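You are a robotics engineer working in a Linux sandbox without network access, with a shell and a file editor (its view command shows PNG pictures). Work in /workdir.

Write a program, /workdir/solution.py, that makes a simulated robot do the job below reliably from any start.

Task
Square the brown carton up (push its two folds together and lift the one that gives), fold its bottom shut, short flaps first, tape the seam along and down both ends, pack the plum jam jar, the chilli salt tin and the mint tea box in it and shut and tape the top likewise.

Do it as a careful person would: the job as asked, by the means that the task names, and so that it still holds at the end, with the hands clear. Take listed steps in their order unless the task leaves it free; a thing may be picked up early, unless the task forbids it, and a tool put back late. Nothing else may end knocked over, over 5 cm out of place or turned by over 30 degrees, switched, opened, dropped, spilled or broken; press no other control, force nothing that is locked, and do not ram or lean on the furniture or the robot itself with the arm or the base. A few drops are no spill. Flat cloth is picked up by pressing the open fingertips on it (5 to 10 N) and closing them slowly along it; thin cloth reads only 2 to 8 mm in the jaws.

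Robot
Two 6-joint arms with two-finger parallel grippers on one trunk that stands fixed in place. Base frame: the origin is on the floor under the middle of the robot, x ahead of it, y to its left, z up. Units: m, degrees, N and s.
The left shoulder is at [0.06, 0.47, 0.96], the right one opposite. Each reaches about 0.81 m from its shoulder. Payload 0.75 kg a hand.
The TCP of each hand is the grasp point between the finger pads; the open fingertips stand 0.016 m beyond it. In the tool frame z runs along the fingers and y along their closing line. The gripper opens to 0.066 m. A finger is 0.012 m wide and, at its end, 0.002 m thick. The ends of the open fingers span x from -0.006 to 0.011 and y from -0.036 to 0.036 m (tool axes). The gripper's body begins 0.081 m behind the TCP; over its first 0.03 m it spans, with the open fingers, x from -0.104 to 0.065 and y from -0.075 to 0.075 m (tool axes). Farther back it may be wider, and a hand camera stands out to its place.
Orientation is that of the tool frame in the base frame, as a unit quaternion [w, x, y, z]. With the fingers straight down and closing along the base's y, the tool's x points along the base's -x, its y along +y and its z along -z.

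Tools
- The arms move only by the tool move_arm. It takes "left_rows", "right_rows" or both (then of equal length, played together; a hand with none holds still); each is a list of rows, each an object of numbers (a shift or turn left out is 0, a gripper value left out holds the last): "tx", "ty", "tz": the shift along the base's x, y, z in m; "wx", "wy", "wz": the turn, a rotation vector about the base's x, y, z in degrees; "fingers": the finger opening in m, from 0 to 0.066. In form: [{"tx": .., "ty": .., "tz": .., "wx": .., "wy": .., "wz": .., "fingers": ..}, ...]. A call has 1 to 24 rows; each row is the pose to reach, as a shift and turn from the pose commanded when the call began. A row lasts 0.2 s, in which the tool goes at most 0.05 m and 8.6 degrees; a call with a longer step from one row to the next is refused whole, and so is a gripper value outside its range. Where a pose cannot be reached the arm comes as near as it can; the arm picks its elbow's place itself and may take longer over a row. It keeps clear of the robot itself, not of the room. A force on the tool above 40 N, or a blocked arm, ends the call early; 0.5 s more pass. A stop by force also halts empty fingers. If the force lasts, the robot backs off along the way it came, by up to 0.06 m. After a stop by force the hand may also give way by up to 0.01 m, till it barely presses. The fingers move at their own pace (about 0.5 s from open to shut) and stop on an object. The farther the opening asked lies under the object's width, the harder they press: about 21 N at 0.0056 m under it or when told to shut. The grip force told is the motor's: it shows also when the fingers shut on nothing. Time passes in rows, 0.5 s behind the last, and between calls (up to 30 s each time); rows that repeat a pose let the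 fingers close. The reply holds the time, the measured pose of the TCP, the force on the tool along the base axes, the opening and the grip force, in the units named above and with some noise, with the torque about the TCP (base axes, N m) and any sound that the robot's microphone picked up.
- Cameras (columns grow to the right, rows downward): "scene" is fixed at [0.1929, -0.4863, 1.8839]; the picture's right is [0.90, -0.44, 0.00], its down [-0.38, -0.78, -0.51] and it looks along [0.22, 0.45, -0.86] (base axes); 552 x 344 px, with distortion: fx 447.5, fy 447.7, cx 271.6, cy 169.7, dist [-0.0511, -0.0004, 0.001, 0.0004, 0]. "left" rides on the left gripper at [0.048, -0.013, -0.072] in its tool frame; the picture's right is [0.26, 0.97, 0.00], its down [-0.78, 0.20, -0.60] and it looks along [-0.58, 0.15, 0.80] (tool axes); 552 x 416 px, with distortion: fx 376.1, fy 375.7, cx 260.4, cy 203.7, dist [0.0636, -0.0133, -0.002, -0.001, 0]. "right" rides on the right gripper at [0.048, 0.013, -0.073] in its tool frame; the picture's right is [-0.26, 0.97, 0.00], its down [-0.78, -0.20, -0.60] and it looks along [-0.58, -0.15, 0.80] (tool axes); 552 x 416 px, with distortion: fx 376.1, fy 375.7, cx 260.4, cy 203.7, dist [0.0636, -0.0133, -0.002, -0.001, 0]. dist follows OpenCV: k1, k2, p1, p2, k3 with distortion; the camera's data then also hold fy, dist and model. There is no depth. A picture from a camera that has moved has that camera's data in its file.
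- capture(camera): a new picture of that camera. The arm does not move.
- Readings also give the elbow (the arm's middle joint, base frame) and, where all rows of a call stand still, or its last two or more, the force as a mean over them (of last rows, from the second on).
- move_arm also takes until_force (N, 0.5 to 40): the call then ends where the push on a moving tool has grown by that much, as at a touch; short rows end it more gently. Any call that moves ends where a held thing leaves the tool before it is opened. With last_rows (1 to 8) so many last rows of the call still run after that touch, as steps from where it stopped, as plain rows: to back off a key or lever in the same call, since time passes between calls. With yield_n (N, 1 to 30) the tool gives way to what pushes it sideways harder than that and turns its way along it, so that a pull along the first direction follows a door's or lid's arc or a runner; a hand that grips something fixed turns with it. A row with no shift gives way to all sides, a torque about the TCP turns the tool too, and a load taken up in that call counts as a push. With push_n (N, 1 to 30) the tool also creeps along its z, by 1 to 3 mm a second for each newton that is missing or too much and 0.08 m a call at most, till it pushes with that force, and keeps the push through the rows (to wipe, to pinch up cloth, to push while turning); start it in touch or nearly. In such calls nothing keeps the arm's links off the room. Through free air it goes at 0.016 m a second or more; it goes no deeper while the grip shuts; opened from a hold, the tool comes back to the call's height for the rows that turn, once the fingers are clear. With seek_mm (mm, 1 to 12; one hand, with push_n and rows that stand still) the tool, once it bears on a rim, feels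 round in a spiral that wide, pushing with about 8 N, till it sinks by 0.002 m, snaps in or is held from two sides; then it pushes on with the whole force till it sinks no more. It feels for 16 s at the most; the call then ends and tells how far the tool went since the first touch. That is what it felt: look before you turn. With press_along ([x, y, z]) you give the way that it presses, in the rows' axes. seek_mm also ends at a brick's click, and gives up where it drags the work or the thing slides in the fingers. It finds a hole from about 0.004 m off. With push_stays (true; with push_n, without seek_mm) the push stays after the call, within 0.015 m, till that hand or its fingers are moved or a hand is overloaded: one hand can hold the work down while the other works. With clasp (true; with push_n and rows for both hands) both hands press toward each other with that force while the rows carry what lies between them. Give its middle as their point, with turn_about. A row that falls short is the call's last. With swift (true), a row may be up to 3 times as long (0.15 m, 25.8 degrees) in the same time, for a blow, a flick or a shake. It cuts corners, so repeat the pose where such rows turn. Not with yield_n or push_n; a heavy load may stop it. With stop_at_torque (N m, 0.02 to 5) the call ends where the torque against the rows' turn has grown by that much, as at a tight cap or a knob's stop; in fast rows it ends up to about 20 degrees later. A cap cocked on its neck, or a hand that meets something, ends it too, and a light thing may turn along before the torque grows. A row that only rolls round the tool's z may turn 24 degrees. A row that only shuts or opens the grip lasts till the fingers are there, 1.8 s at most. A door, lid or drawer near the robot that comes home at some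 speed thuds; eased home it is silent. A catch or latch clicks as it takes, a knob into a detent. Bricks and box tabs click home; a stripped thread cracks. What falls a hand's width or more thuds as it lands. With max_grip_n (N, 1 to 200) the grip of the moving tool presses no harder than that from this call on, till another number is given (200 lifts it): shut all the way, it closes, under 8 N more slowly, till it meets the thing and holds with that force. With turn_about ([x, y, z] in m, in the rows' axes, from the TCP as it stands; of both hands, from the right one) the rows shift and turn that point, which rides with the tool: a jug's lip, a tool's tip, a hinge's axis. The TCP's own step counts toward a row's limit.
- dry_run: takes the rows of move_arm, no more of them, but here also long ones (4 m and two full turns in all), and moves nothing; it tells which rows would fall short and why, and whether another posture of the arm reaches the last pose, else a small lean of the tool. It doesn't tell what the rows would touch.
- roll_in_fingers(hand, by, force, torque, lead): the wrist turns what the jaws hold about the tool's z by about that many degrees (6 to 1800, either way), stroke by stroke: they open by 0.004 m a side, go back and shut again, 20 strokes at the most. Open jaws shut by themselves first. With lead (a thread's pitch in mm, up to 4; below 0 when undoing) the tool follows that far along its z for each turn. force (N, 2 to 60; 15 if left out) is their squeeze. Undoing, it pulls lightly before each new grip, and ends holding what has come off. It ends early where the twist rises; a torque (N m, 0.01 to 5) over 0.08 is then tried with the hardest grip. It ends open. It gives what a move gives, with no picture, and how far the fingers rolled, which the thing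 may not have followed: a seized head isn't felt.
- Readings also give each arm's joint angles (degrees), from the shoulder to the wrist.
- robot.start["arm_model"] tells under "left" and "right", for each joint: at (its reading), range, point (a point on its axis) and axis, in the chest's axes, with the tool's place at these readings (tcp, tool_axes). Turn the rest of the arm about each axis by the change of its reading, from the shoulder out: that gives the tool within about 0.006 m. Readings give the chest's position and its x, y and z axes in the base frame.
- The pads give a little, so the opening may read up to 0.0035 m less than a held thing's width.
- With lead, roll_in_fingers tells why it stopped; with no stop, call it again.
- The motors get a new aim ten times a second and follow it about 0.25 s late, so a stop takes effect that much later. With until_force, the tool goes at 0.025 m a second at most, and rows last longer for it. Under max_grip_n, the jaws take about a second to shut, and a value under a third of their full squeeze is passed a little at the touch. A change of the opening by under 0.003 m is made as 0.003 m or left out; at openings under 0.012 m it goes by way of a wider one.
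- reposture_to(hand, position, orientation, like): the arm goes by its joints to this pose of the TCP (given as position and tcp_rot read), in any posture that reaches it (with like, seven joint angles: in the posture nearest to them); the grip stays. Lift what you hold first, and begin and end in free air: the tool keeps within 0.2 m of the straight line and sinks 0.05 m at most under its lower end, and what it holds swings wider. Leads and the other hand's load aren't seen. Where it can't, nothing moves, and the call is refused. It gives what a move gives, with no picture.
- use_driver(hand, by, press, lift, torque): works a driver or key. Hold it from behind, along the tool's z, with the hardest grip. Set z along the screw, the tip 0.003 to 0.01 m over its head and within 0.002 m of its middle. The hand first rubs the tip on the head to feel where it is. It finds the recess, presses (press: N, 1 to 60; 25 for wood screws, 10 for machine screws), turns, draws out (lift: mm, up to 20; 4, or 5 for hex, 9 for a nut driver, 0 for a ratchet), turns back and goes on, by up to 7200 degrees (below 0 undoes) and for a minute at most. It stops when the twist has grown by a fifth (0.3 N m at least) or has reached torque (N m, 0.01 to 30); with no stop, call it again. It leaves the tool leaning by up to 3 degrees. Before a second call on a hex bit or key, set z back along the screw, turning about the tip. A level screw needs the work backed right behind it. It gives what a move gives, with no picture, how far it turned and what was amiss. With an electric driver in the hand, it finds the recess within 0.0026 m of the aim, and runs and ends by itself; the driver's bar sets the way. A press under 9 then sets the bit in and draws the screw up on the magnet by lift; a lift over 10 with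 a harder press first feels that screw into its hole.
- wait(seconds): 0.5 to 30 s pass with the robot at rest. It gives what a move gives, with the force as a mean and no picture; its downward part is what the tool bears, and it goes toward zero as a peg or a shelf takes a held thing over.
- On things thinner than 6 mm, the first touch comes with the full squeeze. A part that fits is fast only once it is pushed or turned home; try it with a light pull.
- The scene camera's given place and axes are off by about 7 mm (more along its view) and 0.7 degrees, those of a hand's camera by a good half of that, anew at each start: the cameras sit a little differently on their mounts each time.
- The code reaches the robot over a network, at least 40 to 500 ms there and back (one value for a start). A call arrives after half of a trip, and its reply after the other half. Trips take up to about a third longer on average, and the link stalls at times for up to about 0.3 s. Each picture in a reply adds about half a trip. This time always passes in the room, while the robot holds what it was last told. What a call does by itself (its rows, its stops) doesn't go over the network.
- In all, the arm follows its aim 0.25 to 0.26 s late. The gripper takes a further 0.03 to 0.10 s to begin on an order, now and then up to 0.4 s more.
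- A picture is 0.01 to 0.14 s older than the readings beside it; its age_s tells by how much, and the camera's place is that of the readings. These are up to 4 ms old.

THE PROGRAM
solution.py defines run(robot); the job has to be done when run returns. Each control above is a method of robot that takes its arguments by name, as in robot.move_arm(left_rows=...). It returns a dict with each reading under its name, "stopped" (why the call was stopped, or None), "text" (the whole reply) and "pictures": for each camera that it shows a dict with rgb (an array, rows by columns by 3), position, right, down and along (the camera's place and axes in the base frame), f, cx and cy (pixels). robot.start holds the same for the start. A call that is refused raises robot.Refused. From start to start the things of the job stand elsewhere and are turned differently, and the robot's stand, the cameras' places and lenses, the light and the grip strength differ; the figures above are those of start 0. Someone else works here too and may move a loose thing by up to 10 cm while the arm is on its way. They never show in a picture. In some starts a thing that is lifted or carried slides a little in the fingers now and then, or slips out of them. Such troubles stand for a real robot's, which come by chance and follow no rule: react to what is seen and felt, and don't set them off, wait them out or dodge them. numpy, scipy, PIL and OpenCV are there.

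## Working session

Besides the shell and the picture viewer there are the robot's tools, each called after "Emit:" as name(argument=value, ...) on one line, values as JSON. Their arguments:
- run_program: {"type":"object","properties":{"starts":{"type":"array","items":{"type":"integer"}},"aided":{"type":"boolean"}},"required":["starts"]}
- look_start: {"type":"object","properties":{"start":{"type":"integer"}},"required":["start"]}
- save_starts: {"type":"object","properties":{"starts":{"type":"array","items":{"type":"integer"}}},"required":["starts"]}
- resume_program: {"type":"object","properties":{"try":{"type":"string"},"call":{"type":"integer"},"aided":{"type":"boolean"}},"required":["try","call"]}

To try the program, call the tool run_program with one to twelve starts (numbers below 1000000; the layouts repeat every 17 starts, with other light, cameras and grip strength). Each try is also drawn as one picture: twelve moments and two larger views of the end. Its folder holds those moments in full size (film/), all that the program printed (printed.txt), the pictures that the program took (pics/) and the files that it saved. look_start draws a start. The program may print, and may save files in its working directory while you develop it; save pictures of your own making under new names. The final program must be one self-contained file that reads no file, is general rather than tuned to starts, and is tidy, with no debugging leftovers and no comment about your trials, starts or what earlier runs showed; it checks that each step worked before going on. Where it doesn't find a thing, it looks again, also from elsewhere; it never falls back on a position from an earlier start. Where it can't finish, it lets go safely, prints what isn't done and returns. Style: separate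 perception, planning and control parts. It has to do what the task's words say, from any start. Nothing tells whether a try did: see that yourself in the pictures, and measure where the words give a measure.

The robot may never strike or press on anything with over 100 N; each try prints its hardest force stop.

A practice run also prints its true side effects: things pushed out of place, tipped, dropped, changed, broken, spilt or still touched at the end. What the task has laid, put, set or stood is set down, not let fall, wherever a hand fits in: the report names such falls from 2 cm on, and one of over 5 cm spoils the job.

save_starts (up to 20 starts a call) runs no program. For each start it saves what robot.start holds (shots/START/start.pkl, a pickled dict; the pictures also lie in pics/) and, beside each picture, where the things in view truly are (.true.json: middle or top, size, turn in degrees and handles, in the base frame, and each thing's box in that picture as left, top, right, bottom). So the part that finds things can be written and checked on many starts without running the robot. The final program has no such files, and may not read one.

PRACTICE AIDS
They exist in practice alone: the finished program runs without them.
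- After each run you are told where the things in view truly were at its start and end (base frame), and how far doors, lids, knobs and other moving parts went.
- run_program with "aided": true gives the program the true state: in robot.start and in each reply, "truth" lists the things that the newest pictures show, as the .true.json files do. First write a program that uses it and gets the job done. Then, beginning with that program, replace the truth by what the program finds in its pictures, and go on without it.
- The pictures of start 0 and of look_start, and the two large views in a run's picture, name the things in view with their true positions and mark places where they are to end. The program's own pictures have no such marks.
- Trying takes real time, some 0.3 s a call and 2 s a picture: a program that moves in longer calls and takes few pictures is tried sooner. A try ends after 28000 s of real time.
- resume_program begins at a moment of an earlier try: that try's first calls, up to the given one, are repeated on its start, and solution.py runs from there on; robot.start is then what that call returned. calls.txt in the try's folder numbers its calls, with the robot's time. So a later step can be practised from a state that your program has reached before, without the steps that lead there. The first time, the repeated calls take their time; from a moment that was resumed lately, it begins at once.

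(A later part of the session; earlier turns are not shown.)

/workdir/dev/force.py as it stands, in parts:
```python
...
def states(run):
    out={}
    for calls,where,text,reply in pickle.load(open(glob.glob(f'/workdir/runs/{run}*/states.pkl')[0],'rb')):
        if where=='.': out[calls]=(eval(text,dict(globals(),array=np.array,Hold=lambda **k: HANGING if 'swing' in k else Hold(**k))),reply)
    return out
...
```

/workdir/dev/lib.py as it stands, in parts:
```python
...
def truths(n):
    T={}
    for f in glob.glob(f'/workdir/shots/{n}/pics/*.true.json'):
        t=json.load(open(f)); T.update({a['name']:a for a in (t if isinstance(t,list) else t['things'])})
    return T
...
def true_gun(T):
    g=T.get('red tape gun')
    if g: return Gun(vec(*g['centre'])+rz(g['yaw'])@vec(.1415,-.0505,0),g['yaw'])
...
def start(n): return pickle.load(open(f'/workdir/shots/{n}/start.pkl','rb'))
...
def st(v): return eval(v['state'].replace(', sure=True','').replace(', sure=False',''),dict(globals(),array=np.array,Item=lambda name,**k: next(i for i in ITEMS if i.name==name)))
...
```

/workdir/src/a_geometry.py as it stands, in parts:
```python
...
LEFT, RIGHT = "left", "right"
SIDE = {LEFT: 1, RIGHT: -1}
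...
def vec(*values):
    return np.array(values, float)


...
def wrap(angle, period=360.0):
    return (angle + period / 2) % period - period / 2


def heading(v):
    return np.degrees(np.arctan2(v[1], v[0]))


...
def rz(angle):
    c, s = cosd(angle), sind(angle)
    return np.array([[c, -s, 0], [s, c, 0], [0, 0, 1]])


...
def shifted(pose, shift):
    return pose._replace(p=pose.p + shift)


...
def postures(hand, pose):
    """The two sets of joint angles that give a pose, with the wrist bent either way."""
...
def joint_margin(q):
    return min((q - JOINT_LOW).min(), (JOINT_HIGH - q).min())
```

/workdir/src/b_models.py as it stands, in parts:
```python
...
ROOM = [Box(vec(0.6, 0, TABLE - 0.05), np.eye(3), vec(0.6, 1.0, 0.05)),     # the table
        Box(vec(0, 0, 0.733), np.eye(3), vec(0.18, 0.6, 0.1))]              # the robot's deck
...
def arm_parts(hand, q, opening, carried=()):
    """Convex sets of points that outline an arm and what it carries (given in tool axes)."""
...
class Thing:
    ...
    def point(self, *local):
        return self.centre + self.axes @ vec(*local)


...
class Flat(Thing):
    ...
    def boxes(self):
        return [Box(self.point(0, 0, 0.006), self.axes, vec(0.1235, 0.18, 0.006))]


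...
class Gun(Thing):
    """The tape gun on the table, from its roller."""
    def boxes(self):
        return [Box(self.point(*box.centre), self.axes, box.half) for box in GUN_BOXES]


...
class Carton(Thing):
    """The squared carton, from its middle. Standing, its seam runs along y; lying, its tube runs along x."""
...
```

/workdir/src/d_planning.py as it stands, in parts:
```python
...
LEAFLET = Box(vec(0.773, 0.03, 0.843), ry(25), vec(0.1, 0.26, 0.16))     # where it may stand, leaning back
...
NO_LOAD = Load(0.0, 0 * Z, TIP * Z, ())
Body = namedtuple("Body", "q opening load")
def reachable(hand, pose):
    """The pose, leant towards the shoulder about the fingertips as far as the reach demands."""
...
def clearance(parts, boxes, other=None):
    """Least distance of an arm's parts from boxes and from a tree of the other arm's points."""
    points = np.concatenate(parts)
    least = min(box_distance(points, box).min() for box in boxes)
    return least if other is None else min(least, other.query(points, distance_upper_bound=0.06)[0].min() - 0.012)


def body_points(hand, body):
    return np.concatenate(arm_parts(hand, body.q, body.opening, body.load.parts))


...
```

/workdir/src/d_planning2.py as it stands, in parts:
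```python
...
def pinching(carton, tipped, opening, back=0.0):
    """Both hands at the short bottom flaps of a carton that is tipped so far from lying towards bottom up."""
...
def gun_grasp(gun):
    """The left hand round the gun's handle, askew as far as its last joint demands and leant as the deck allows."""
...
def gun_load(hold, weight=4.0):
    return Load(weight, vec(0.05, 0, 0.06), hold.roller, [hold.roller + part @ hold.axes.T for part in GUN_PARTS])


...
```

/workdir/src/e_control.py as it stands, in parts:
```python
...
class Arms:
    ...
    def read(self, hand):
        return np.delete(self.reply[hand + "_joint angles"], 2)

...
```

```bash
cd /workdir && cat > tmp/t1.py <<'E'
exec(open('dev/lib.py').read())
S=pickle.load(open('runs/078_start4/states.pkl','rb'))
c,w,text,reply=[x for x in S if x[0]==460][-1]
d,arms,E=st(dict(state=text))
print(d['gun_home'],d['carton'] if 'carton' in d else d['cartons'][0])
place=d['gun_home']
skew = wrap(heading(gun_grasp(place).R[:, 0]) - place.yaw); print('skew',skew)
middle = place.point(-0.14, 0.05, 0)
place = Gun(middle + rz(skew) @ (place.centre - middle), place.yaw + skew)
end = gun_grasp(place)._replace(opening=0.0)
tgt=shifted(end, place.axes @ vec(0.02, 0, 0.16))
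q=postures(LEFT,reachable(LEFT,tgt))[0]; print(q,joint_margin(q), arms[LEFT].goal)
load=gun_load(d['hold'])
parts=arm_parts(LEFT,q,0,load.parts)
for n,b in [('room',ROOM),('leaf',[LEAFLET]),('carton',d['cartons'][0].boxes())]:
    print(n,[round(clearance([p],b),3) for p in parts])
oth=cKDTree(body_points(RIGHT,Body(arms[RIGHT].goal,0,NO_LOAD)))
print('other',oth.query(np.concatenate(parts))[0].min())
parts=arm_parts(LEFT,arms[LEFT].goal,0,load.parts)
for n,b in [('room',ROOM),('leaf',[LEAFLET]),('carton',d['cartons'][0].boxes())]:
    print(n,[round(clearance([p],b),3) for p in parts])
E
python tmp/t1.py; sed -n 1,60p runs/078_start4/dev.txt | grep -n "tape gun\|put_gun\|take_gun" | cut -c1-200
```

```text
Gun(centre=array([0.664, 0.289, 0.769]), yaw=np.float64(-1.364728180522377)) Carton(centre=array([0.383, 0.016, 0.79 ]), yaw=np.float64(-44.247799114357974), attitude='upright', shear=np.float64(-2.800325946398049), upper=(np.float64(90.0), np.float64(90.0), np.float64(89.92873511133686), np.float64(90.02401662309113)), lower=(90, 90, 90, 90), play=array([0, 0, 0, 0]), taped=True)
skew 0.0
[  22.471    8.703  109.111  -13.842   39.503 -149.954] 25.045952814732146 [ 17.51   24.097  66.883  43.403  66.505 -25.729]
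room [np.float64(0.171), np.float64(0.171), np.float64(0.249), np.float64(0.271), np.float64(0.204), np.float64(0.241), np.float64(0.264), np.float64(0.098), np.float64(0.156), np.float64(0.068), np.float64(0.312), np.float64(0.117)]
leaf [np.float64(0.182), np.float64(0.183), np.float64(0.243), np.float64(0.209), np.float64(0.313), np.float64(0.236), np.float64(0.253), np.float64(0.052), np.float64(0.16), np.float64(-0.011), np.float64(0.342), np.float64(0.592)]
carton [np.float64(0.2), np.float64(0.215), np.float64(0.186), np.float64(0.246), np.float64(0.213), np.float64(0.217), np.float64(0.225), np.float64(0.202), np.float64(0.199), np.float64(0.233), np.float64(0.289), np.float64(0.443)]
other 0.24301780495624392
room [np.float64(0.315), np.float64(0.316), np.float64(0.332), np.float64(0.325), np.float64(0.419), np.float64(0.356), np.float64(0.365), np.float64(0.194), np.float64(0.293), np.float64(0.124), np.float64(0.348), np.float64(0.11)]
leaf [np.float64(0.184), np.float64(0.189), np.float64(0.163), np.float64(0.225), np.float64(0.192), np.float64(0.198), np.float64(0.205), np.float64(0.156), np.float64(0.176), np.float64(0.136), np.float64(0.276), np.float64(0.533)]
carton [np.float64(0.248), np.float64(0.248), np.float64(0.315), np.float64(0.281), np.float64(0.381), np.float64(0.308), np.float64(0.325), np.float64(0.119), np.float64(0.227), np.float64(0.051), np.float64(0.378), np.float64(0.421)]
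27:  = tape gun pics 19.. shares [0.93] cpu 0.7 found [664 288 769] -1.6 true None 
31:> 45 t=85 square_up/lay_out/take_gun pic 21
35:  = tape gun pics 21.. shares [0.81] cpu 0.2 found [664 289 769] -1.4 true [661 290 769] -2.0 
36:   51 take_gun move n3 L lack[1 -0 0] F[0 0 -0] w50   
37:   52 take_gun move n4 L lack[-0 0 -1] F[1 0 2] w50   
38:   53 take_gun grip n1 L lack[0 -0 -0] F[-1 0 2] w22   
39:   54 take_gun shift n17 L lack[1 1 1] F[0 -0 -6] w22   
40:   55 take_gun grip n1 L lack[1 1 2] F[1 -0 -7] w22   
41:> 55 t=111 square_up/lay_out/put_gun pic 23
42:   56 put_gun travel n6 L lack[-1 0 -0] F[4 -1 -4] w22   
43:   57 put_gun move n2 L lack[0 -1 1] F[0 0 -3] w22   
44:   58 put_gun move n8 L lack[-2 0 -1] F[-1 0 1] w22   
45:   59 put_gun move n9 L lack[-1 1 -1] F[-2 -2 6] w22   
46:   60 put_gun move n1 L lack[-1 1 -1] F[-3 -2 10] w22   
47:   61 put_gun grip n1 L lack[-0 1 -1] F[-2 0 0] w50   
48:   62 put_gun shift n5 L lack[-1 1 -1] F[1 -0 -2] w50   
49:   63 put_gun move n2 L lack[-0 1 0] F[0 -2 -2] w50   
50:  = tape gun pics 23.. shares [0.8] cpu 0.2 found [560 415 769] 7.6 true [557 417 769] 8.0 
```

View /workdir/runs/078_start4/film.png

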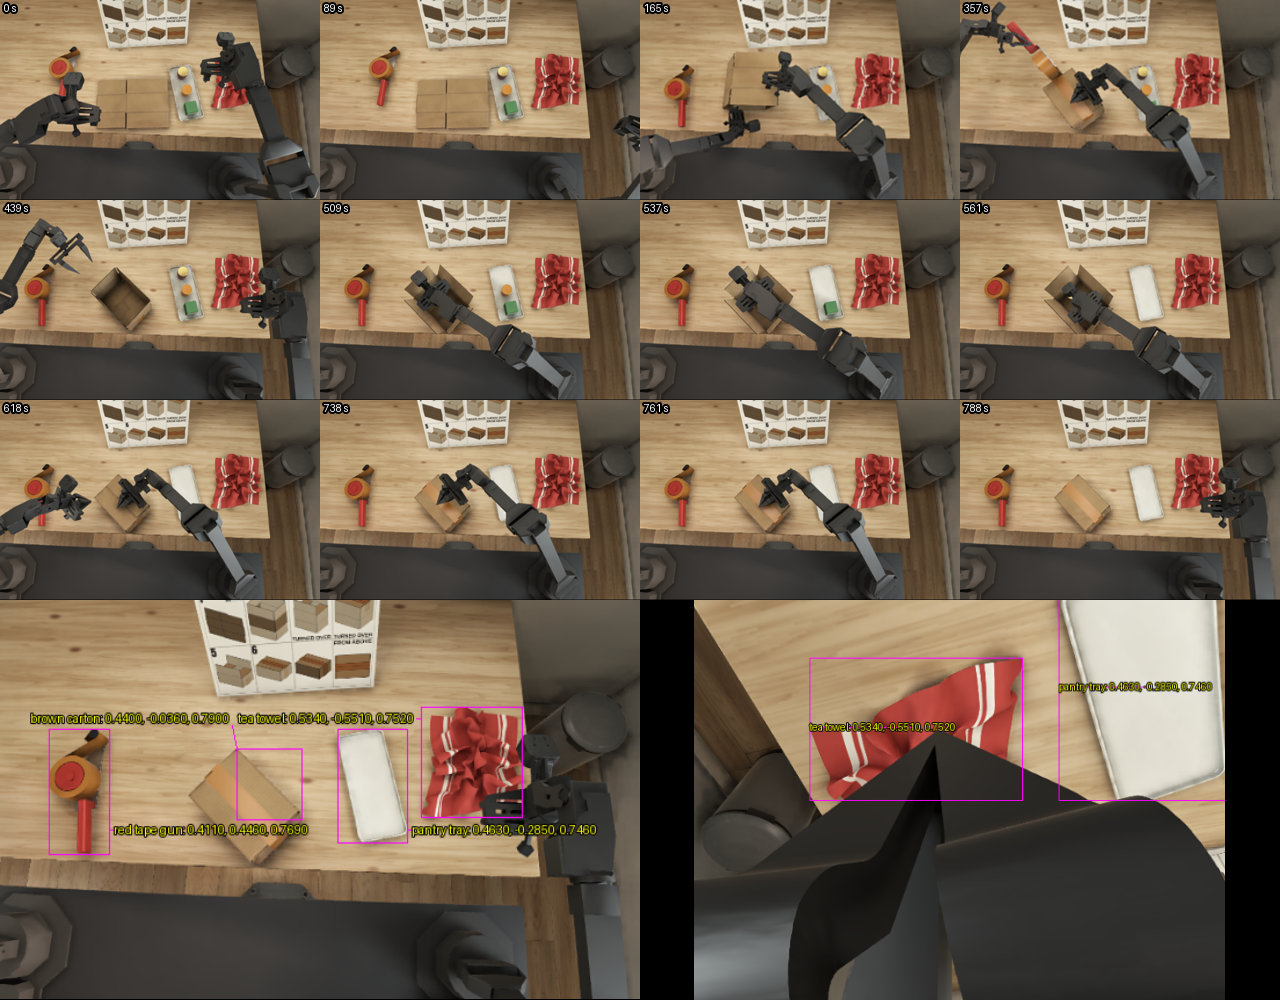

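```bash
cd /workdir && cat > tmp/t2.py <<'E'
exec(open('dev/lib.py').read())
print(sorted(os.listdir('shots'),key=int))
for n in range(17):
    T=truths(n)
    names=[k for k in T if 'carton' not in k]
    g=true_gun(T)
    lf=[ (k,T[k]['centre'],T[k].get('size'),T[k].get('yaw')) for k in T if 'leaf' in k or 'sheet' in k or 'card' in k or 'instr' in k]
    print(n, g and (g.centre,round(g.yaw)), lf if lf else names)
E
python tmp/t2.py; grep -n "" runs/078_start5/dev.txt | sed -n 28,125p | cut -c1-230
```

```text
['0', '1', '2', '3', '4', '5', '6', '7', '8', '9', '10', '11', '12', '13', '14', '15', '16']
0 (array([0.647, 0.35 , 0.769]), 0) ['plum jam jar', 'chilli salt tin', 'mint tea box', 'red tape gun', 'tea towel']
1 (array([0.652, 0.337, 0.769]), 12) ['plum jam jar', 'chilli salt tin', 'mint tea box', 'red tape gun', 'pantry tray']
2 (array([0.625, 0.41 , 0.769]), 19) ['plum jam jar', 'chilli salt tin', 'mint tea box', 'pantry tray', 'red tape gun']
3 None ['plum jam jar', 'chilli salt tin', 'mint tea box', 'pantry tray', 'tea towel']
4 None ['plum jam jar', 'chilli salt tin', 'mint tea box', 'pantry tray', 'tea towel']
5 (array([0.564, 0.361, 0.769]), -8) ['plum jam jar', 'chilli salt tin', 'mint tea box', 'red tape gun']
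6 None ['plum jam jar', 'chilli salt tin', 'mint tea box', 'pantry tray']
7 (array([0.481, 0.384, 0.769]), 23) ['plum jam jar', 'chilli salt tin', 'mint tea box', 'pantry tray', 'red tape gun', 'tea towel']
8 (array([0.559, 0.34 , 0.769]), -22) ['plum jam jar', 'chilli salt tin', 'mint tea box', 'pantry tray', 'red tape gun']
9 (array([0.598, 0.299, 0.769]), 0) ['plum jam jar', 'chilli salt tin', 'mint tea box', 'pantry tray', 'red tape gun']
10 (array([0.594, 0.268, 0.769]), -3) ['plum jam jar', 'chilli salt tin', 'mint tea box', 'pantry tray', 'red tape gun']
11 None ['plum jam jar', 'chilli salt tin', 'mint tea box', 'pantry tray']
12 None ['plum jam jar', 'chilli salt tin', 'mint tea box', 'pantry tray']
13 None ['plum jam jar', 'chilli salt tin', 'mint tea box', 'pantry tray', 'tea towel']
14 (array([0.663, 0.359, 0.769]), 12) ['plum jam jar', 'chilli salt tin', 'mint tea box', 'tea towel', 'red tape gun']
15 (array([0.509, 0.236, 0.769]), -2) [('leaflet', [0.721, 0.009, 0.873], [0.42, 0.193, 0.265], -96.0)]
16 None ['plum jam jar', 'chilli salt tin', 'mint tea box', 'pantry tray']
28:> 44 t=87 square_up pic 20
29:  = carton pics 20.. shares [0.94] cpu 0.1 found [364 99 740] -9.3 true None 
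30:> 45 t=87 square_up/lay_out pic 21
31:   46 approach travel n21 L lack[1 1 3] F[-3 3 1] w0 R lack[4 -2 0] F[-4 -3 0] w0   
32:   47 approach travel n4 L lack[0 1 3] F[-2 2 1] w0 R lack[4 -2 -0] F[-3 -5 1] w0   
33:  = carton pics 21.. shares [0.88] cpu 0.4 found [364 98 740] -9.7 true [367 99 740] -9.2 
34:   51 lay_out follow n2 L lack[-1 -0 1] F[-0 1 2] w0 R lack[4 -4 -2] F[-0 0 1] w0   
35:   52 lay_out follow n2 L lack[1 -2 2] F[-1 2 7] w0 R lack[4 -2 -1] F[0 -0 11] w0   
36:   53 lay_out follow n18 L lack[3 -1 2] F[-5 2 6] w0 R lack[7 -6 -0] F[-4 -4 7] w0  | [470 87 740] -1.7 
37:   54 lay_out shift n2 L lack[1 -1 1] F[-0 0 -2] w0 R lack[1 1 2] F[-0 -0 -2] w0  | [471 87 740] -1.7 
38:   55 lay_out shift n2 L lack[1 -2 2] F[-1 -0 -1] w0 R lack[-2 -1 -0] F[2 2 -1] w0   
39:  = carton pics 24.. shares [0.9, 0.36] cpu 0.7 found [468 89 740] -1.4 true [471 87 740] -1.7 
40:   59 approach travel n17 L lack[-0 1 -0] F[1 -3 -2] w0 R lack[0 0 1] F[4 3 -2] w50   
41:  = carton pics 27.. shares [0.91] cpu 0.3 found [468 87 740] -1.8 true [471 87 740] -1.7 
42:> 62 t=114 square_up/feel_table pic 30
43:   63 feel_table follow n2 L lack[0 -1 1] F[-1 1 1] w0 R lack[1 -0 -0] F[1 1 1] w50   
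44:   64 feel_table follow n3 L lack[3 -1 1] F[-4 4 8] w0 R lack[4 2 2] F[-3 -3 9] w50   
45:   65 feel_table follow n2 L lack[-0 1 -1] F[-1 1 -3] w0 R lack[3 2 -0] F[-5 -6 9] w50   
46:> 65 t=118 square_up/pin pic 30
47:   66 pin move n1 L lack[0 0 -1] F[-0 1 -2] w0   
48:   67 pin move n4 L lack[1 0 1] F[-2 1 1] w0  | [474 87 740] -2.9 
49:   68 pin move n3 L lack[0 0 1] F[-5 4 16] w0  | [474 87 740] -3.4 
50:   69 square_up move n5 R lack[5 -2 0] F[-4 -10 2] w50  | [475 87 740] -2.9 
51:   70 square_up move n4 R lack[2 0 4] F[-0 -4 -3] w50  | [476 89 740] -2.9 
52:   71 square_up move n4 R lack[2 1 5] F[0 -4 -4] w50   
53:   72 square_up move n7 R lack[1 4 6] F[0 -4 -4] w50   
54:   73 square_up move n13 R lack[-1 2 2] F[-4 -7 -0] w50   
55:   74 square_up move n12 R lack[-1 2 1] F[-3 -5 1] w50   
56:   75 square_up move n15 R lack[-3 4 2] F[1 -3 7] w50   
57:   77 square_up shift n3 L lack[-1 0 -1] F[-0 -2 -3] w0   
58:   78 square_up move n8 L lack[1 -0 -0] F[1 -2 -1] w0   
59:   79 square_up move n15 R lack[0 -1 1] F[4 5 -1] w50   
60:   80 square_up shift n2 R lack[1 -1 -1] F[4 4 -0] w50   
61:  = carton pics 30.. shares [0.77, 0.27] cpu 1.0 found [476 175 819] -3.1 lyi -2 [-0 -0 0 0] true [480 178 819] -3.0 lyi -2 [0 2 0 0] 
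62:> 83 t=160 stand_up pic 33
63:  = carton pics 33.. shares [0.77] cpu 0.7 found [476 175 819] -3.1 lyi -3 [-0 0 0 0] true [480 178 819] -3.0 lyi -2 [0 2 0 0] 
64:   87 approach travel n21 L lack[2 -0 -0] F[-1 1 1] w50 R lack[1 -1 -2] F[-1 -4 0] w50  | [481 178 819] -3.0 lyi -2 [0 2 0 0] 
65:   88 approach travel n7 L lack[1 1 1] F[-2 2 3] w50 R lack[-2 -1 -5] F[-1 -6 1] w50   
66:  = carton pics 36.. shares [0.69] cpu 0.7 found [476 178 819] -2.7 lyi -2 [-0 -0 0 1] true [480 178 819] -3.0 lyi -2 [0 2 0 0] 
67:   92 stand_up follow n3 L lack[0 0 0] F[-2 2 2] w50 R lack[0 0 0] F[-1 -7 2] w50  | [480 178 819] -3.0 lyi -2 [0 2 0 0] !left hand out of reach, approached as far as the arm can: row 3 (row 3: joint 6 at its end (1 is at the s
68:TROUBLE stand_up a move was cut short: out of reach
69:> 92 t=173 let_go pic 39
70:> 92 t=173 let_go/note_losses pic 39
71:   93 let_go follow n1 L lack[-0 0 1] F[-1 0 0] w66 R lack[-0 -1 -0] F[-1 -6 1] w66   
72:   94 let_go shift n1 L lack[-0 -0 -1] F[-0 -2 -3] w66 R lack[1 1 3] F[2 6 -2] w66   
73:   95 let_go shift n9 L lack[-1 -2 -0] F[-1 0 -1] w66  | [456 188 819] 0.3 lyi -1 [0 2 1 -1] 
74:   96 let_go shift n9 R lack[-0 2 7] F[0 -0 -3] w66  | [458 168 869] 3.8 lyi 3 [0 2 1 -2] 
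75:> 98 t=185 stand_up pic 39
76:  = carton pics 39.. shares [0.29, 0.8] cpu 1.5 found [458 105 818] 21.9 lyi 7 [-0 -0 0 1] true [463 105 818] 22.0 lyi 8 [0 -0 0 -1] 
77:TROUBLE stand_up no free way for the left and the right arm
78:> 101 t=185 let_go pic 42
79:> 101 t=185 let_go/note_losses pic 42
80:   102 let_go shift n1 L lack[2 1 1] F[-0 -1 -2] w66 R lack[1 -0 -0] F[-1 2 -2] w66   
81:> 104 t=189 stand_up pic 42
82:  = carton pics 42.. shares [0.82] cpu 0.6 found [458 105 818] 22.4 lyi 8 [-0 -0 0 1] true None 
83:TROUBLE stand_up no free way for the left and the right arm
84:> 107 t=189 let_go pic 45
85:> 107 t=189 let_go/note_losses pic 45
86:   108 let_go shift n1 L lack[0 0 4] F[-2 0 -1] w66 R lack[0 -0 3] F[-2 -0 -2] w66   
87:> 110 t=193 stand_up pic 45
88:  = carton pics 45.. shares [0.82] cpu 0.6 found [458 105 818] 22.3 lyi 7 [-0 -0 0 1] true None 
89:TROUBLE stand_up no free way for the left and the right arm
90:> 113 t=193 let_go pic 48
91:> 113 t=193 let_go/note_losses pic 48
92:   114 let_go shift n1 L lack[-1 0 4] F[-1 -0 -2] w66 R lack[-1 -0 3] F[-2 -1 -2] w66   
```

View /workdir/runs/078_start5/film.png

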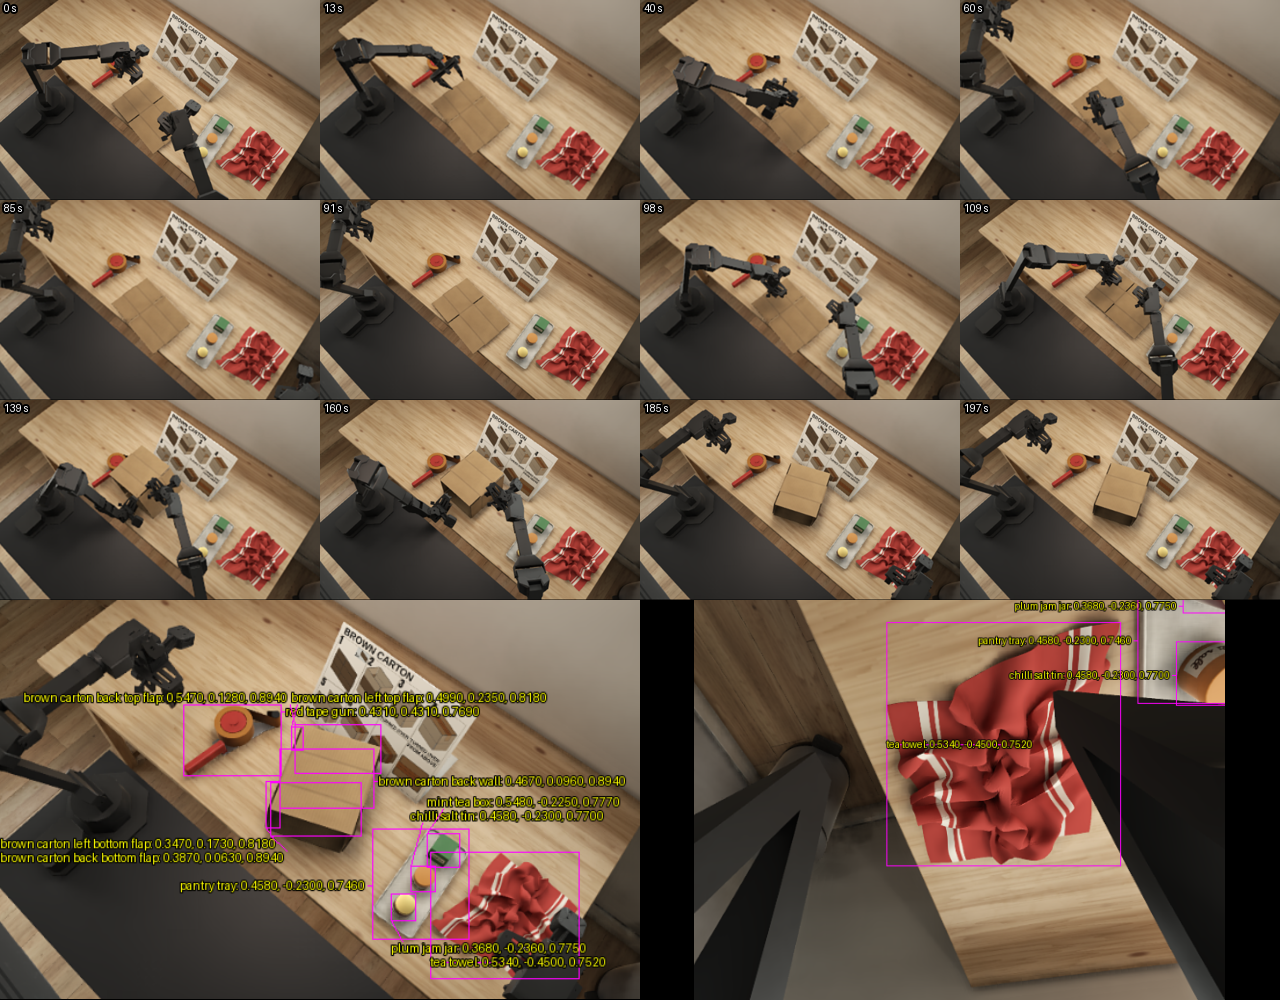

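```bash
cd /workdir && cat src/a_geometry.py | sed -n 60,174p; cat > tmp/t3.py <<'E'
exec(open('dev/lib.py').read())
S=pickle.load(open('runs/078_start5/states.pkl','rb'))
for c,w,text,reply in S:
    if c in (88,92) and w=='.':
        d,arms,E=st(dict(state=text)); print(c,reply['left_joint angles'],arms[LEFT].goal,arms[LEFT].offsets, reply['right_joint angles']); print([l for l in reply['text'].split('\n') if 'reach' in l])
print(start(0)['arm_model']['left'])
E
python tmp/t3.py
```

```text
def heading(v):
    return np.degrees(np.arctan2(v[1], v[0]))


def rx(angle):
    c, s = cosd(angle), sind(angle)
    return np.array([[1, 0, 0], [0, c, -s], [0, s, c]])


def ry(angle):
    c, s = cosd(angle), sind(angle)
    return np.array([[c, 0, s], [0, 1, 0], [-s, 0, c]])


def rz(angle):
    c, s = cosd(angle), sind(angle)
    return np.array([[c, -s, 0], [s, c, 0], [0, 0, 1]])


def from_rotvec(turn):
    return Rotation.from_rotvec(np.radians(turn)).as_matrix()


def to_rotvec(R):
    return np.degrees(Rotation.from_matrix(R).as_rotvec())


def frame(z, x):
    """Axes with the given z and with x as near to the given one as can be."""
    z = unit(z)
    x = unit(x - (x @ z) * z)
    return np.column_stack([x, np.cross(z, x), z])


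def at_tip(point, R, opening=0.0, finger=0):
    """Pose with the middle of the fingertips, or the tip of finger -1 or +1, at a point."""
    return Pose(point - R @ vec(0, finger * opening / 2, TIP), R, opening)


def shifted(pose, shift):
    return pose._replace(p=pose.p + shift)


def between(a, b, share):
    turn = to_rotvec(b.R @ a.R.T)
    return Pose(a.p + (b.p - a.p) * share, from_rotvec(turn * share) @ a.R, b.opening)


def box_distance(points, box):
    """Distance of points from a box; negative inside."""
    beyond = np.abs((points - box.centre) @ box.axes) - box.half
    return np.linalg.norm(np.maximum(beyond, 0), axis=-1) + np.minimum(beyond.max(-1), 0)


def box_outline(low, high, spacing):
    """Points along the twelve edges of a box."""
    ticks = [np.linspace(a, b, int((b - a) / spacing) + 2) for a, b in zip(low, high)]
    grid = np.array(list(product(*ticks)))
    return grid[((grid == low) | (grid == high)).sum(1) >= 2]


def shoulder(hand):
    return vec(0.06, 0.47 * SIDE[hand], 0.96)


def chain(hand, q):
    """Place and axes of the tool, and a point and the axis of each joint."""
    side = SIDE[hand]
    waist = rz(-side * q[0])
    upper = waist @ ry(q[1])
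    fore = upper @ ry(q[2])
    bent = fore @ rz(-side * q[3]) @ ry(q[4])
    elbow = shoulder(hand) + upper @ UPPER_ARM
    wrist = elbow + FOREARM * fore[:, 2]
    points = np.array([shoulder(hand)] * 2 + [elbow] + [wrist] * 3)
    axes = np.array([-side * Z, waist[:, 1], waist[:, 1], -side * fore[:, 2], bent[:, 1], -side * bent[:, 2]])
    return wrist + HAND * bent[:, 2], bent @ rz(-side * q[5]), points, axes


def forward(hand, q, opening=0.0):
    return Pose(*chain(hand, q)[:2], opening)


def jacobian(hand, q):
    p, _, points, axes = chain(hand, q)
    return np.vstack([np.cross(axes, p - points).T, axes.T])


def postures(hand, pose):
    """The two sets of joint angles that give a pose, with the wrist bent either way."""
    side = SIDE[hand]
    wrist = pose.p - HAND * pose.R[:, 2] - shoulder(hand)
    upper = np.linalg.norm(UPPER_ARM)
    cosine = (wrist @ wrist - upper ** 2 - FOREARM ** 2) / (2 * upper * FOREARM)
    if abs(cosine) > 1:
        raise OutOfReach(f"the {hand} arm cannot reach {np.round(pose.p, 3)}")
    bend, kink = np.degrees(np.arccos(cosine)), heading(vec(UPPER_ARM[2], UPPER_ARM[0]))
    lift = heading(vec(wrist[2], np.hypot(*wrist[:2]))) - heading(vec(upper + FOREARM * cosine, FOREARM * sind(bend)))
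    rest = (rz(heading(wrist)) @ ry(lift + bend)).T @ pose.R
    pitch = np.degrees(np.arccos(np.clip(rest[2, 2], -1, 1)))
    twist, roll = heading(rest[:2, 2]), heading(vec(-rest[2, 0], rest[2, 1]))
    return [vec(-side * heading(wrist), lift - kink, bend + kink,
                wrap(-side * (twist + half)), sign * pitch, wrap(-side * (roll + half)))
            for sign, half in ((1, 0), (-1, 180))]


def nearest_posture(hand, pose, q):
    """Joint angles for a pose that follow on from the angles q."""
    return min((q + wrap(option - q) for option in postures(hand, pose)), key=lambda new: np.abs(new - q).sum())


def joint_margin(q):
    return min((q - JOINT_LOW).min(), (JOINT_HIGH - q).min())
88 [60.6, 17.9, 0.0, 153.3, -121.1, 54.8, 175.4] [  59.311   17.6    152.726 -118.862   56.96   170.405] [-0.901 -0.087 -0.435  2.159  2.452 -4.759] [81.1, 59.7, 0.0, 54.5, -66.3, 71.2, 111.2]
[]
92 [55.6, 21.3, 0.0, 149.8, -125.2, 53.9, 175.5] [  54.699   21.213  149.365 -123.041   56.352  170.741] [-0.901 -0.087 -0.435  2.159  2.452 -4.759] [77.5, 63.3, 0.0, 51.3, -67.7, 67.8, 110.1]
['left hand out of reach, approached as far as the arm can: row 3 (row 3: joint 6 at its end (1 is at the shoulder); short by 0.014 m and 1.0 degrees)']
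{'at': [53.05, 22.44, 0.0, 64.4, 0.07, 94.39, 52.81], 'range': [[-175.0, 175.0], [-104.0, 70.0], [0.0, 0.0], [2.0, 178.0], [-175.0, 175.0], [-105.0, 126.0], [-175.0, 175.0]], 'point': [[0.06, 0.47, -0.0481], [0.06, 0.47, 0.0], [0.06, 0.47, 0.0], [0.1619, 0.3345, 0.2546], [0.282, 0.1749, 0.2656], [0.342, 0.0951, 0.2711], [0.3405, 0.0968, 0.1664]], 'axis': [[0.0, 0.0, -1.0], [0.7992, 0.6011, 0.0], [0.0, 0.0, 0.0], [0.7992, 0.6011, 0.0], [-0.6002, 0.7979, -0.0551], [0.7992, 0.6011, -0.0012], [0.0139, -0.0165, 0.9998]], 'slides': [False, False, False, False, False, False, False], 'tcp': [0.3393, 0.0984, 0.0714], 'tool_axes': [[-0.9999, 0.0034, 0.0132], [0.0036, 0.9999, 0.0164], [-0.0131, 0.0165, -0.9998]]}
```

```bash
cd /workdir && sed -n 1,59p src/a_geometry.py; cat > tmp/t4.py <<'E'
exec(open('dev/lib.py').read())
for x in (0.45,0.476,0.5):
  print('x',x)
  for y in (0.03,0.06,0.09,0.12,0.15,0.18):
    row=[]
    for yaw in (-15,-8,0,8,15):
        c=Carton(vec(x,y,0.819),yaw)
        out=[]
        for h in SIDE:
            qs=[postures(h,reachable(h,pinching(c,0,0.05,b)[h]))[0] for b in (0.04,0)]
            cl=min(clearance(arm_parts(h,q,0.05),ROOM) for q in qs)
            out.append('%4.0f %3.0f'%(max(abs(q[5]) for q in qs),cl*1000))
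        row.append('/'.join(out))
    print(y,' | '.join(row))
E
python tmp/t4.py; for r in 076_start9 077_start7 077_start1 077_start2 078_start15 078_start3 078_start6 078_start4; do grep -m1 -A1 "> .* stand_up pic" runs/$r/dev.txt | tail -1 | cut -c1-140; done
```

```text
"""Square a flat carton up, tape its bottom, pack three things in it and tape its top.

Parts: geometry, models of the things, perception, planning, control, and the job itself.
Units are metres, degrees and newtons; places are in the robot's base frame.
"""
from collections import namedtuple
from dataclasses import dataclass, replace
from functools import cache
from itertools import permutations, product

import cv2
import numpy as np
from scipy.spatial import cKDTree
from scipy.spatial.transform import Rotation

# ======================================================================================
# Geometry
# ======================================================================================

X, Y, Z = np.eye(3)
LEFT, RIGHT = "left", "right"
SIDE = {LEFT: 1, RIGHT: -1}
DOWN = np.diag([-1.0, 1.0, -1.0])       # fingers down, closing along the base's y
TIP = 0.016                             # fingertips beyond the tool's centre point
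OPEN = 0.066                            # widest opening of the fingers
UPPER_ARM, FOREARM, HAND = (0.06, 0.0, 0.3), 0.3, 0.1997
JOINT_LOW = np.array([-175, -104, 2, -175, -105, -175.0])
JOINT_HIGH = np.array([175, 70, 178, 175, 126, 175.0])

Pose = namedtuple("Pose", "p R opening")
Box = namedtuple("Box", "centre axes half")


class Trouble(Exception):
    """A step did not work."""


class OutOfReach(Trouble):
    """An arm cannot take a pose."""


def vec(*values):
    return np.array(values, float)


def unit(v):
    return np.asarray(v, float) / np.linalg.norm(v)


def sind(angle):
    return np.sin(np.radians(angle))


def cosd(angle):
    return np.cos(np.radians(angle))


def wrap(angle, period=360.0):
    return (angle + period / 2) % period - period / 2
x 0.45
0.03  161  39/ 131  -9 |  155  24/ 135  -6 |  149  11/ 139  11 |  144  -6/ 145  24 |  140  -9/ 151  39
0.06  166  39/ 127  -9 |  160  24/ 130  -6 |  154  11/ 135  11 |  148  -6/ 140  24 |  144  -9/ 145  39
0.09  170  39/ 121  -9 |  165  24/ 125  -6 |  159  11/ 130  11 |  153  -6/ 135  24 |  148  -9/ 140  39
0.12  174  39/ 115  -9 |  170  24/ 120  -6 |  163  11/ 124  11 |  157  -6/ 129  24 |  153  -9/ 134  39
0.15  177  39/ 106  -9 |  174  24/ 113  -6 |  168  11/ 119  11 |  162  -6/ 124  24 |  157  -9/ 129  39
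0.18  179  39/ 106 -10 |  178  24/ 105  -6 |  173  11/ 113  11 |  167  -6/ 118  24 |  161  -9/ 123  39
x 0.476
0.03  160  55/ 130  10 |  154  50/ 133  20 |  148  37/ 138  37 |  142  20/ 144  50 |  138  10/ 150  55
0.06  165  55/ 125  10 |  159  50/ 128  20 |  153  37/ 133  37 |  147  20/ 138  50 |  143  10/ 144  55
0.09  169  55/ 119  10 |  164  50/ 123  20 |  157  37/ 128  37 |  151  20/ 133  50 |  147  10/ 139  55
0.12  173  55/ 113  10 |  168  50/ 118  20 |  162  37/ 123  37 |  156  20/ 128  50 |  151  10/ 133  55
0.15  176  55/ 105  10 |  172  50/ 111  20 |  167  37/ 117  37 |  160  20/ 122  50 |  155  10/ 127  55
0.18  178  55/ 105  11 |  176  50/ 102  20 |  171  37/ 111  37 |  165  20/ 117  50 |  160  10/ 121  55
x 0.5
0.03  159  55/ 128  34 |  153  55/ 131  44 |  146  55/ 136  55 |  141  44/ 142  55 |  137  34/ 149  55
0.06  164  55/ 123  34 |  158  55/ 127  44 |  151  55/ 131  55 |  145  44/ 137  55 |  141  34/ 143  55
0.09  168  55/ 117  34 |  162  55/ 121  44 |  156  55/ 126  55 |  150  44/ 132  55 |  145  34/ 138  55
0.12  172  55/ 110  34 |  167  55/ 116  44 |  161  55/ 121  55 |  154  44/ 126  55 |  149  34/ 132  55
0.15  175  55/ 104  34 |  171  55/ 109  44 |  165  55/ 116  55 |  159  44/ 121  55 |  154  34/ 126  55
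0.18  177  55/ 104  35 |  174  55/ 100  44 |  169  55/ 109  53 |  163  44/ 115  55 |  158  34/ 120  55
  = carton pics 33.. shares [0.78] cpu 0.7 found [482 98 819] -0.8 lyi -2 [-0 -0 0 -0] true [487 98 819] -0.5 lyi -2 [0 1 0 0] 
  = carton pics 39.. shares [0.77] cpu 0.7 found [482 149 819] -0.1 lyi -2 [-0 -0 1 0] true [484 146 819] 0.0 lyi -2 [0 1 0 0] 
  = carton pics 37.. shares [0.71] cpu 0.7 found [476 156 819] -0.4 lyi -2 [-0 0 -0 -0] true [472 162 819] 0.3 lyi -2 [0 1 0 0] 
  = carton pics 33.. shares [0.75] cpu 0.7 found [480 176 819] -1.5 lyi -2 [0 -0 -0 0] true [482 172 819] -1.9 lyi -2 [0 1 0 0] 
  = carton pics 43.. shares [0.78] cpu 0.8 found [475 158 819] 0.1 lyi -2 [0 0 -0 -0] true [477 154 819] 0.0 lyi -2 [0 1 0 0] 
  = carton pics 39.. shares [0.72] cpu 0.7 found [473 144 819] -1.5 lyi -2 [0 -0 -0 -0] true [480 144 819] -1.9 lyi -2 [0 1 0 0] 
  = carton pics 37.. shares [0.74] cpu 0.8 found [479 191 819] 0.1 lyi -2 [-0 0 -0 -0] true [486 187 819] 0.3 lyi -2 [0 2 0 0] 
  = carton pics 37.. shares [0.75] cpu 0.7 found [480 132 819] -2.0 lyi -2 [-0 -0 -0 -0] true [479 130 819] -1.6 lyi -2 [0 0 0 0] 
```

```bash
cd /workdir && grep -n "" runs/078_start8/dev.txt | sed -n 26,62p | cut -c1-260; sed -n 55,66p runs/078_start8/calls.txt | cut -c1-200
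```

```text
26:  = mint tea box pics 18.. shares [0.87] cpu 0.2 found [548 -265 810] -13.3 true [545 -264 810] -12.0 
27:  = tape gun pics 19.. shares [0.98] cpu 0.6 found [565 338 769] -21.9 true [559 340 769] -22.0 
28:> 44 t=87 square_up pic 20
29:  = carton pics 20.. shares [0.92] cpu 0.1 found [338 53 740] -19.2 true None 
30:> 45 t=87 square_up/lay_out pic 21
31:> 45 t=87 square_up/lay_out/take_gun pic 21
32:   46 approach travel n21 L lack[0 1 3] F[-0 -0 1] w50   
33:   47 approach travel n6 L lack[0 1 2] F[0 1 1] w50   
34:  = tape gun pics 21.. shares [0.95] cpu 0.2 found [563 339 769] -22.1 true [559 340 769] -22.0 
35:   50 take_gun move n3 L lack[1 2 1] F[0 -0 2] w50   
36:   51 take_gun settle n1 L lack[-1 0 -1] F[2 -1 -3] w50   
37:   52 take_gun move n4 L lack[-0 -2 -0] F[1 -0 1] w50   
38:   53 take_gun settle n1 L lack[1 1 1] F[-2 0 0] w50   
39:   54 take_gun settle n1 L lack[-3 0 -3] F[0 -0 -1] w50   
40:   55 take_gun settle n1 L lack[1 -1 0] F[0 -1 1] w50   
41:   56 take_gun grip n1 L lack[5 -2 2] F[-1 -0 3] w22   
42:   57 take_gun shift n17 L lack[1 -2 3] F[-1 -1 -6] w22   
43:   58 take_gun grip n1 L lack[1 -2 2] F[1 -0 -6] w22   
44:> 58 t=114 square_up/lay_out/put_gun pic 23
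45:   59 put_gun travel n21 L lack[-0 -0 -1] F[2 -1 -4] w22   
46:   60 put_gun travel n21 L lack[0 0 0] F[2 -1 1] w0   !stopped in row 18 (left hand): the held thing left the tool; the commanded pose is now the measured one
47:TROUBLE put_gun a move was cut short: stopped in row 18 (left hand): the held thing left the tool; the commanded pose is now the measured one
48:> 60 t=123 let_go pic 23
49:> 60 t=123 let_go/note_losses pic 23
50:   61 let_go shift n1 L lack[1 0 4] F[-2 -0 -1] w0 R lack[1 0 2] F[-0 1 -1] w66   
51:   62 let_go shift n1 L lack[1 -0 8] F[0 -1 -2] w0   
52:> 64 t=129 square_up pic 23
53:  = carton pics 23.. shares [0.92] cpu 0.1 found [338 53 740] -19.2 true [333 55 740] -19.3 
54:> 65 t=129 square_up/lay_out pic 24
55:> 65 t=129 square_up/lay_out/take_gun pic 24
56:   66 approach travel n21 L lack[0 -1 0] F[0 0 1] w50   
57:   67 approach travel n3 L lack[-0 0 3] F[1 1 2] w50   
58:   70 locate step_aside n21 L lack[-0 0 -1] F[0 -1 -2] w50   
59:   71 locate step_aside n3 L lack[-1 0 0] F[0 -0 -2] w50   
60:   72 locate travel n7 L lack[-1 0 3] F[0 -0 2] w66   
61:  = tape gun pics 24.. shares [0.0, 0.23, 0.0, 0.22] NOT FOUND
62:TROUBLE take_gun the tape gun is not to be seen
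55 106.4 s move_arm
56 108.5 s move_arm
57 112.5 s move_arm
58 113.9 s move_arm
59 119.0 s move_arm
60 123.2 s move_arm
61 124.0 s move_arm
62 124.8 s move_arm
63 127.2 s reposture_to
64 128.9 s reposture_to
65 129.0 s capture
66 134.2 s move_arm
```

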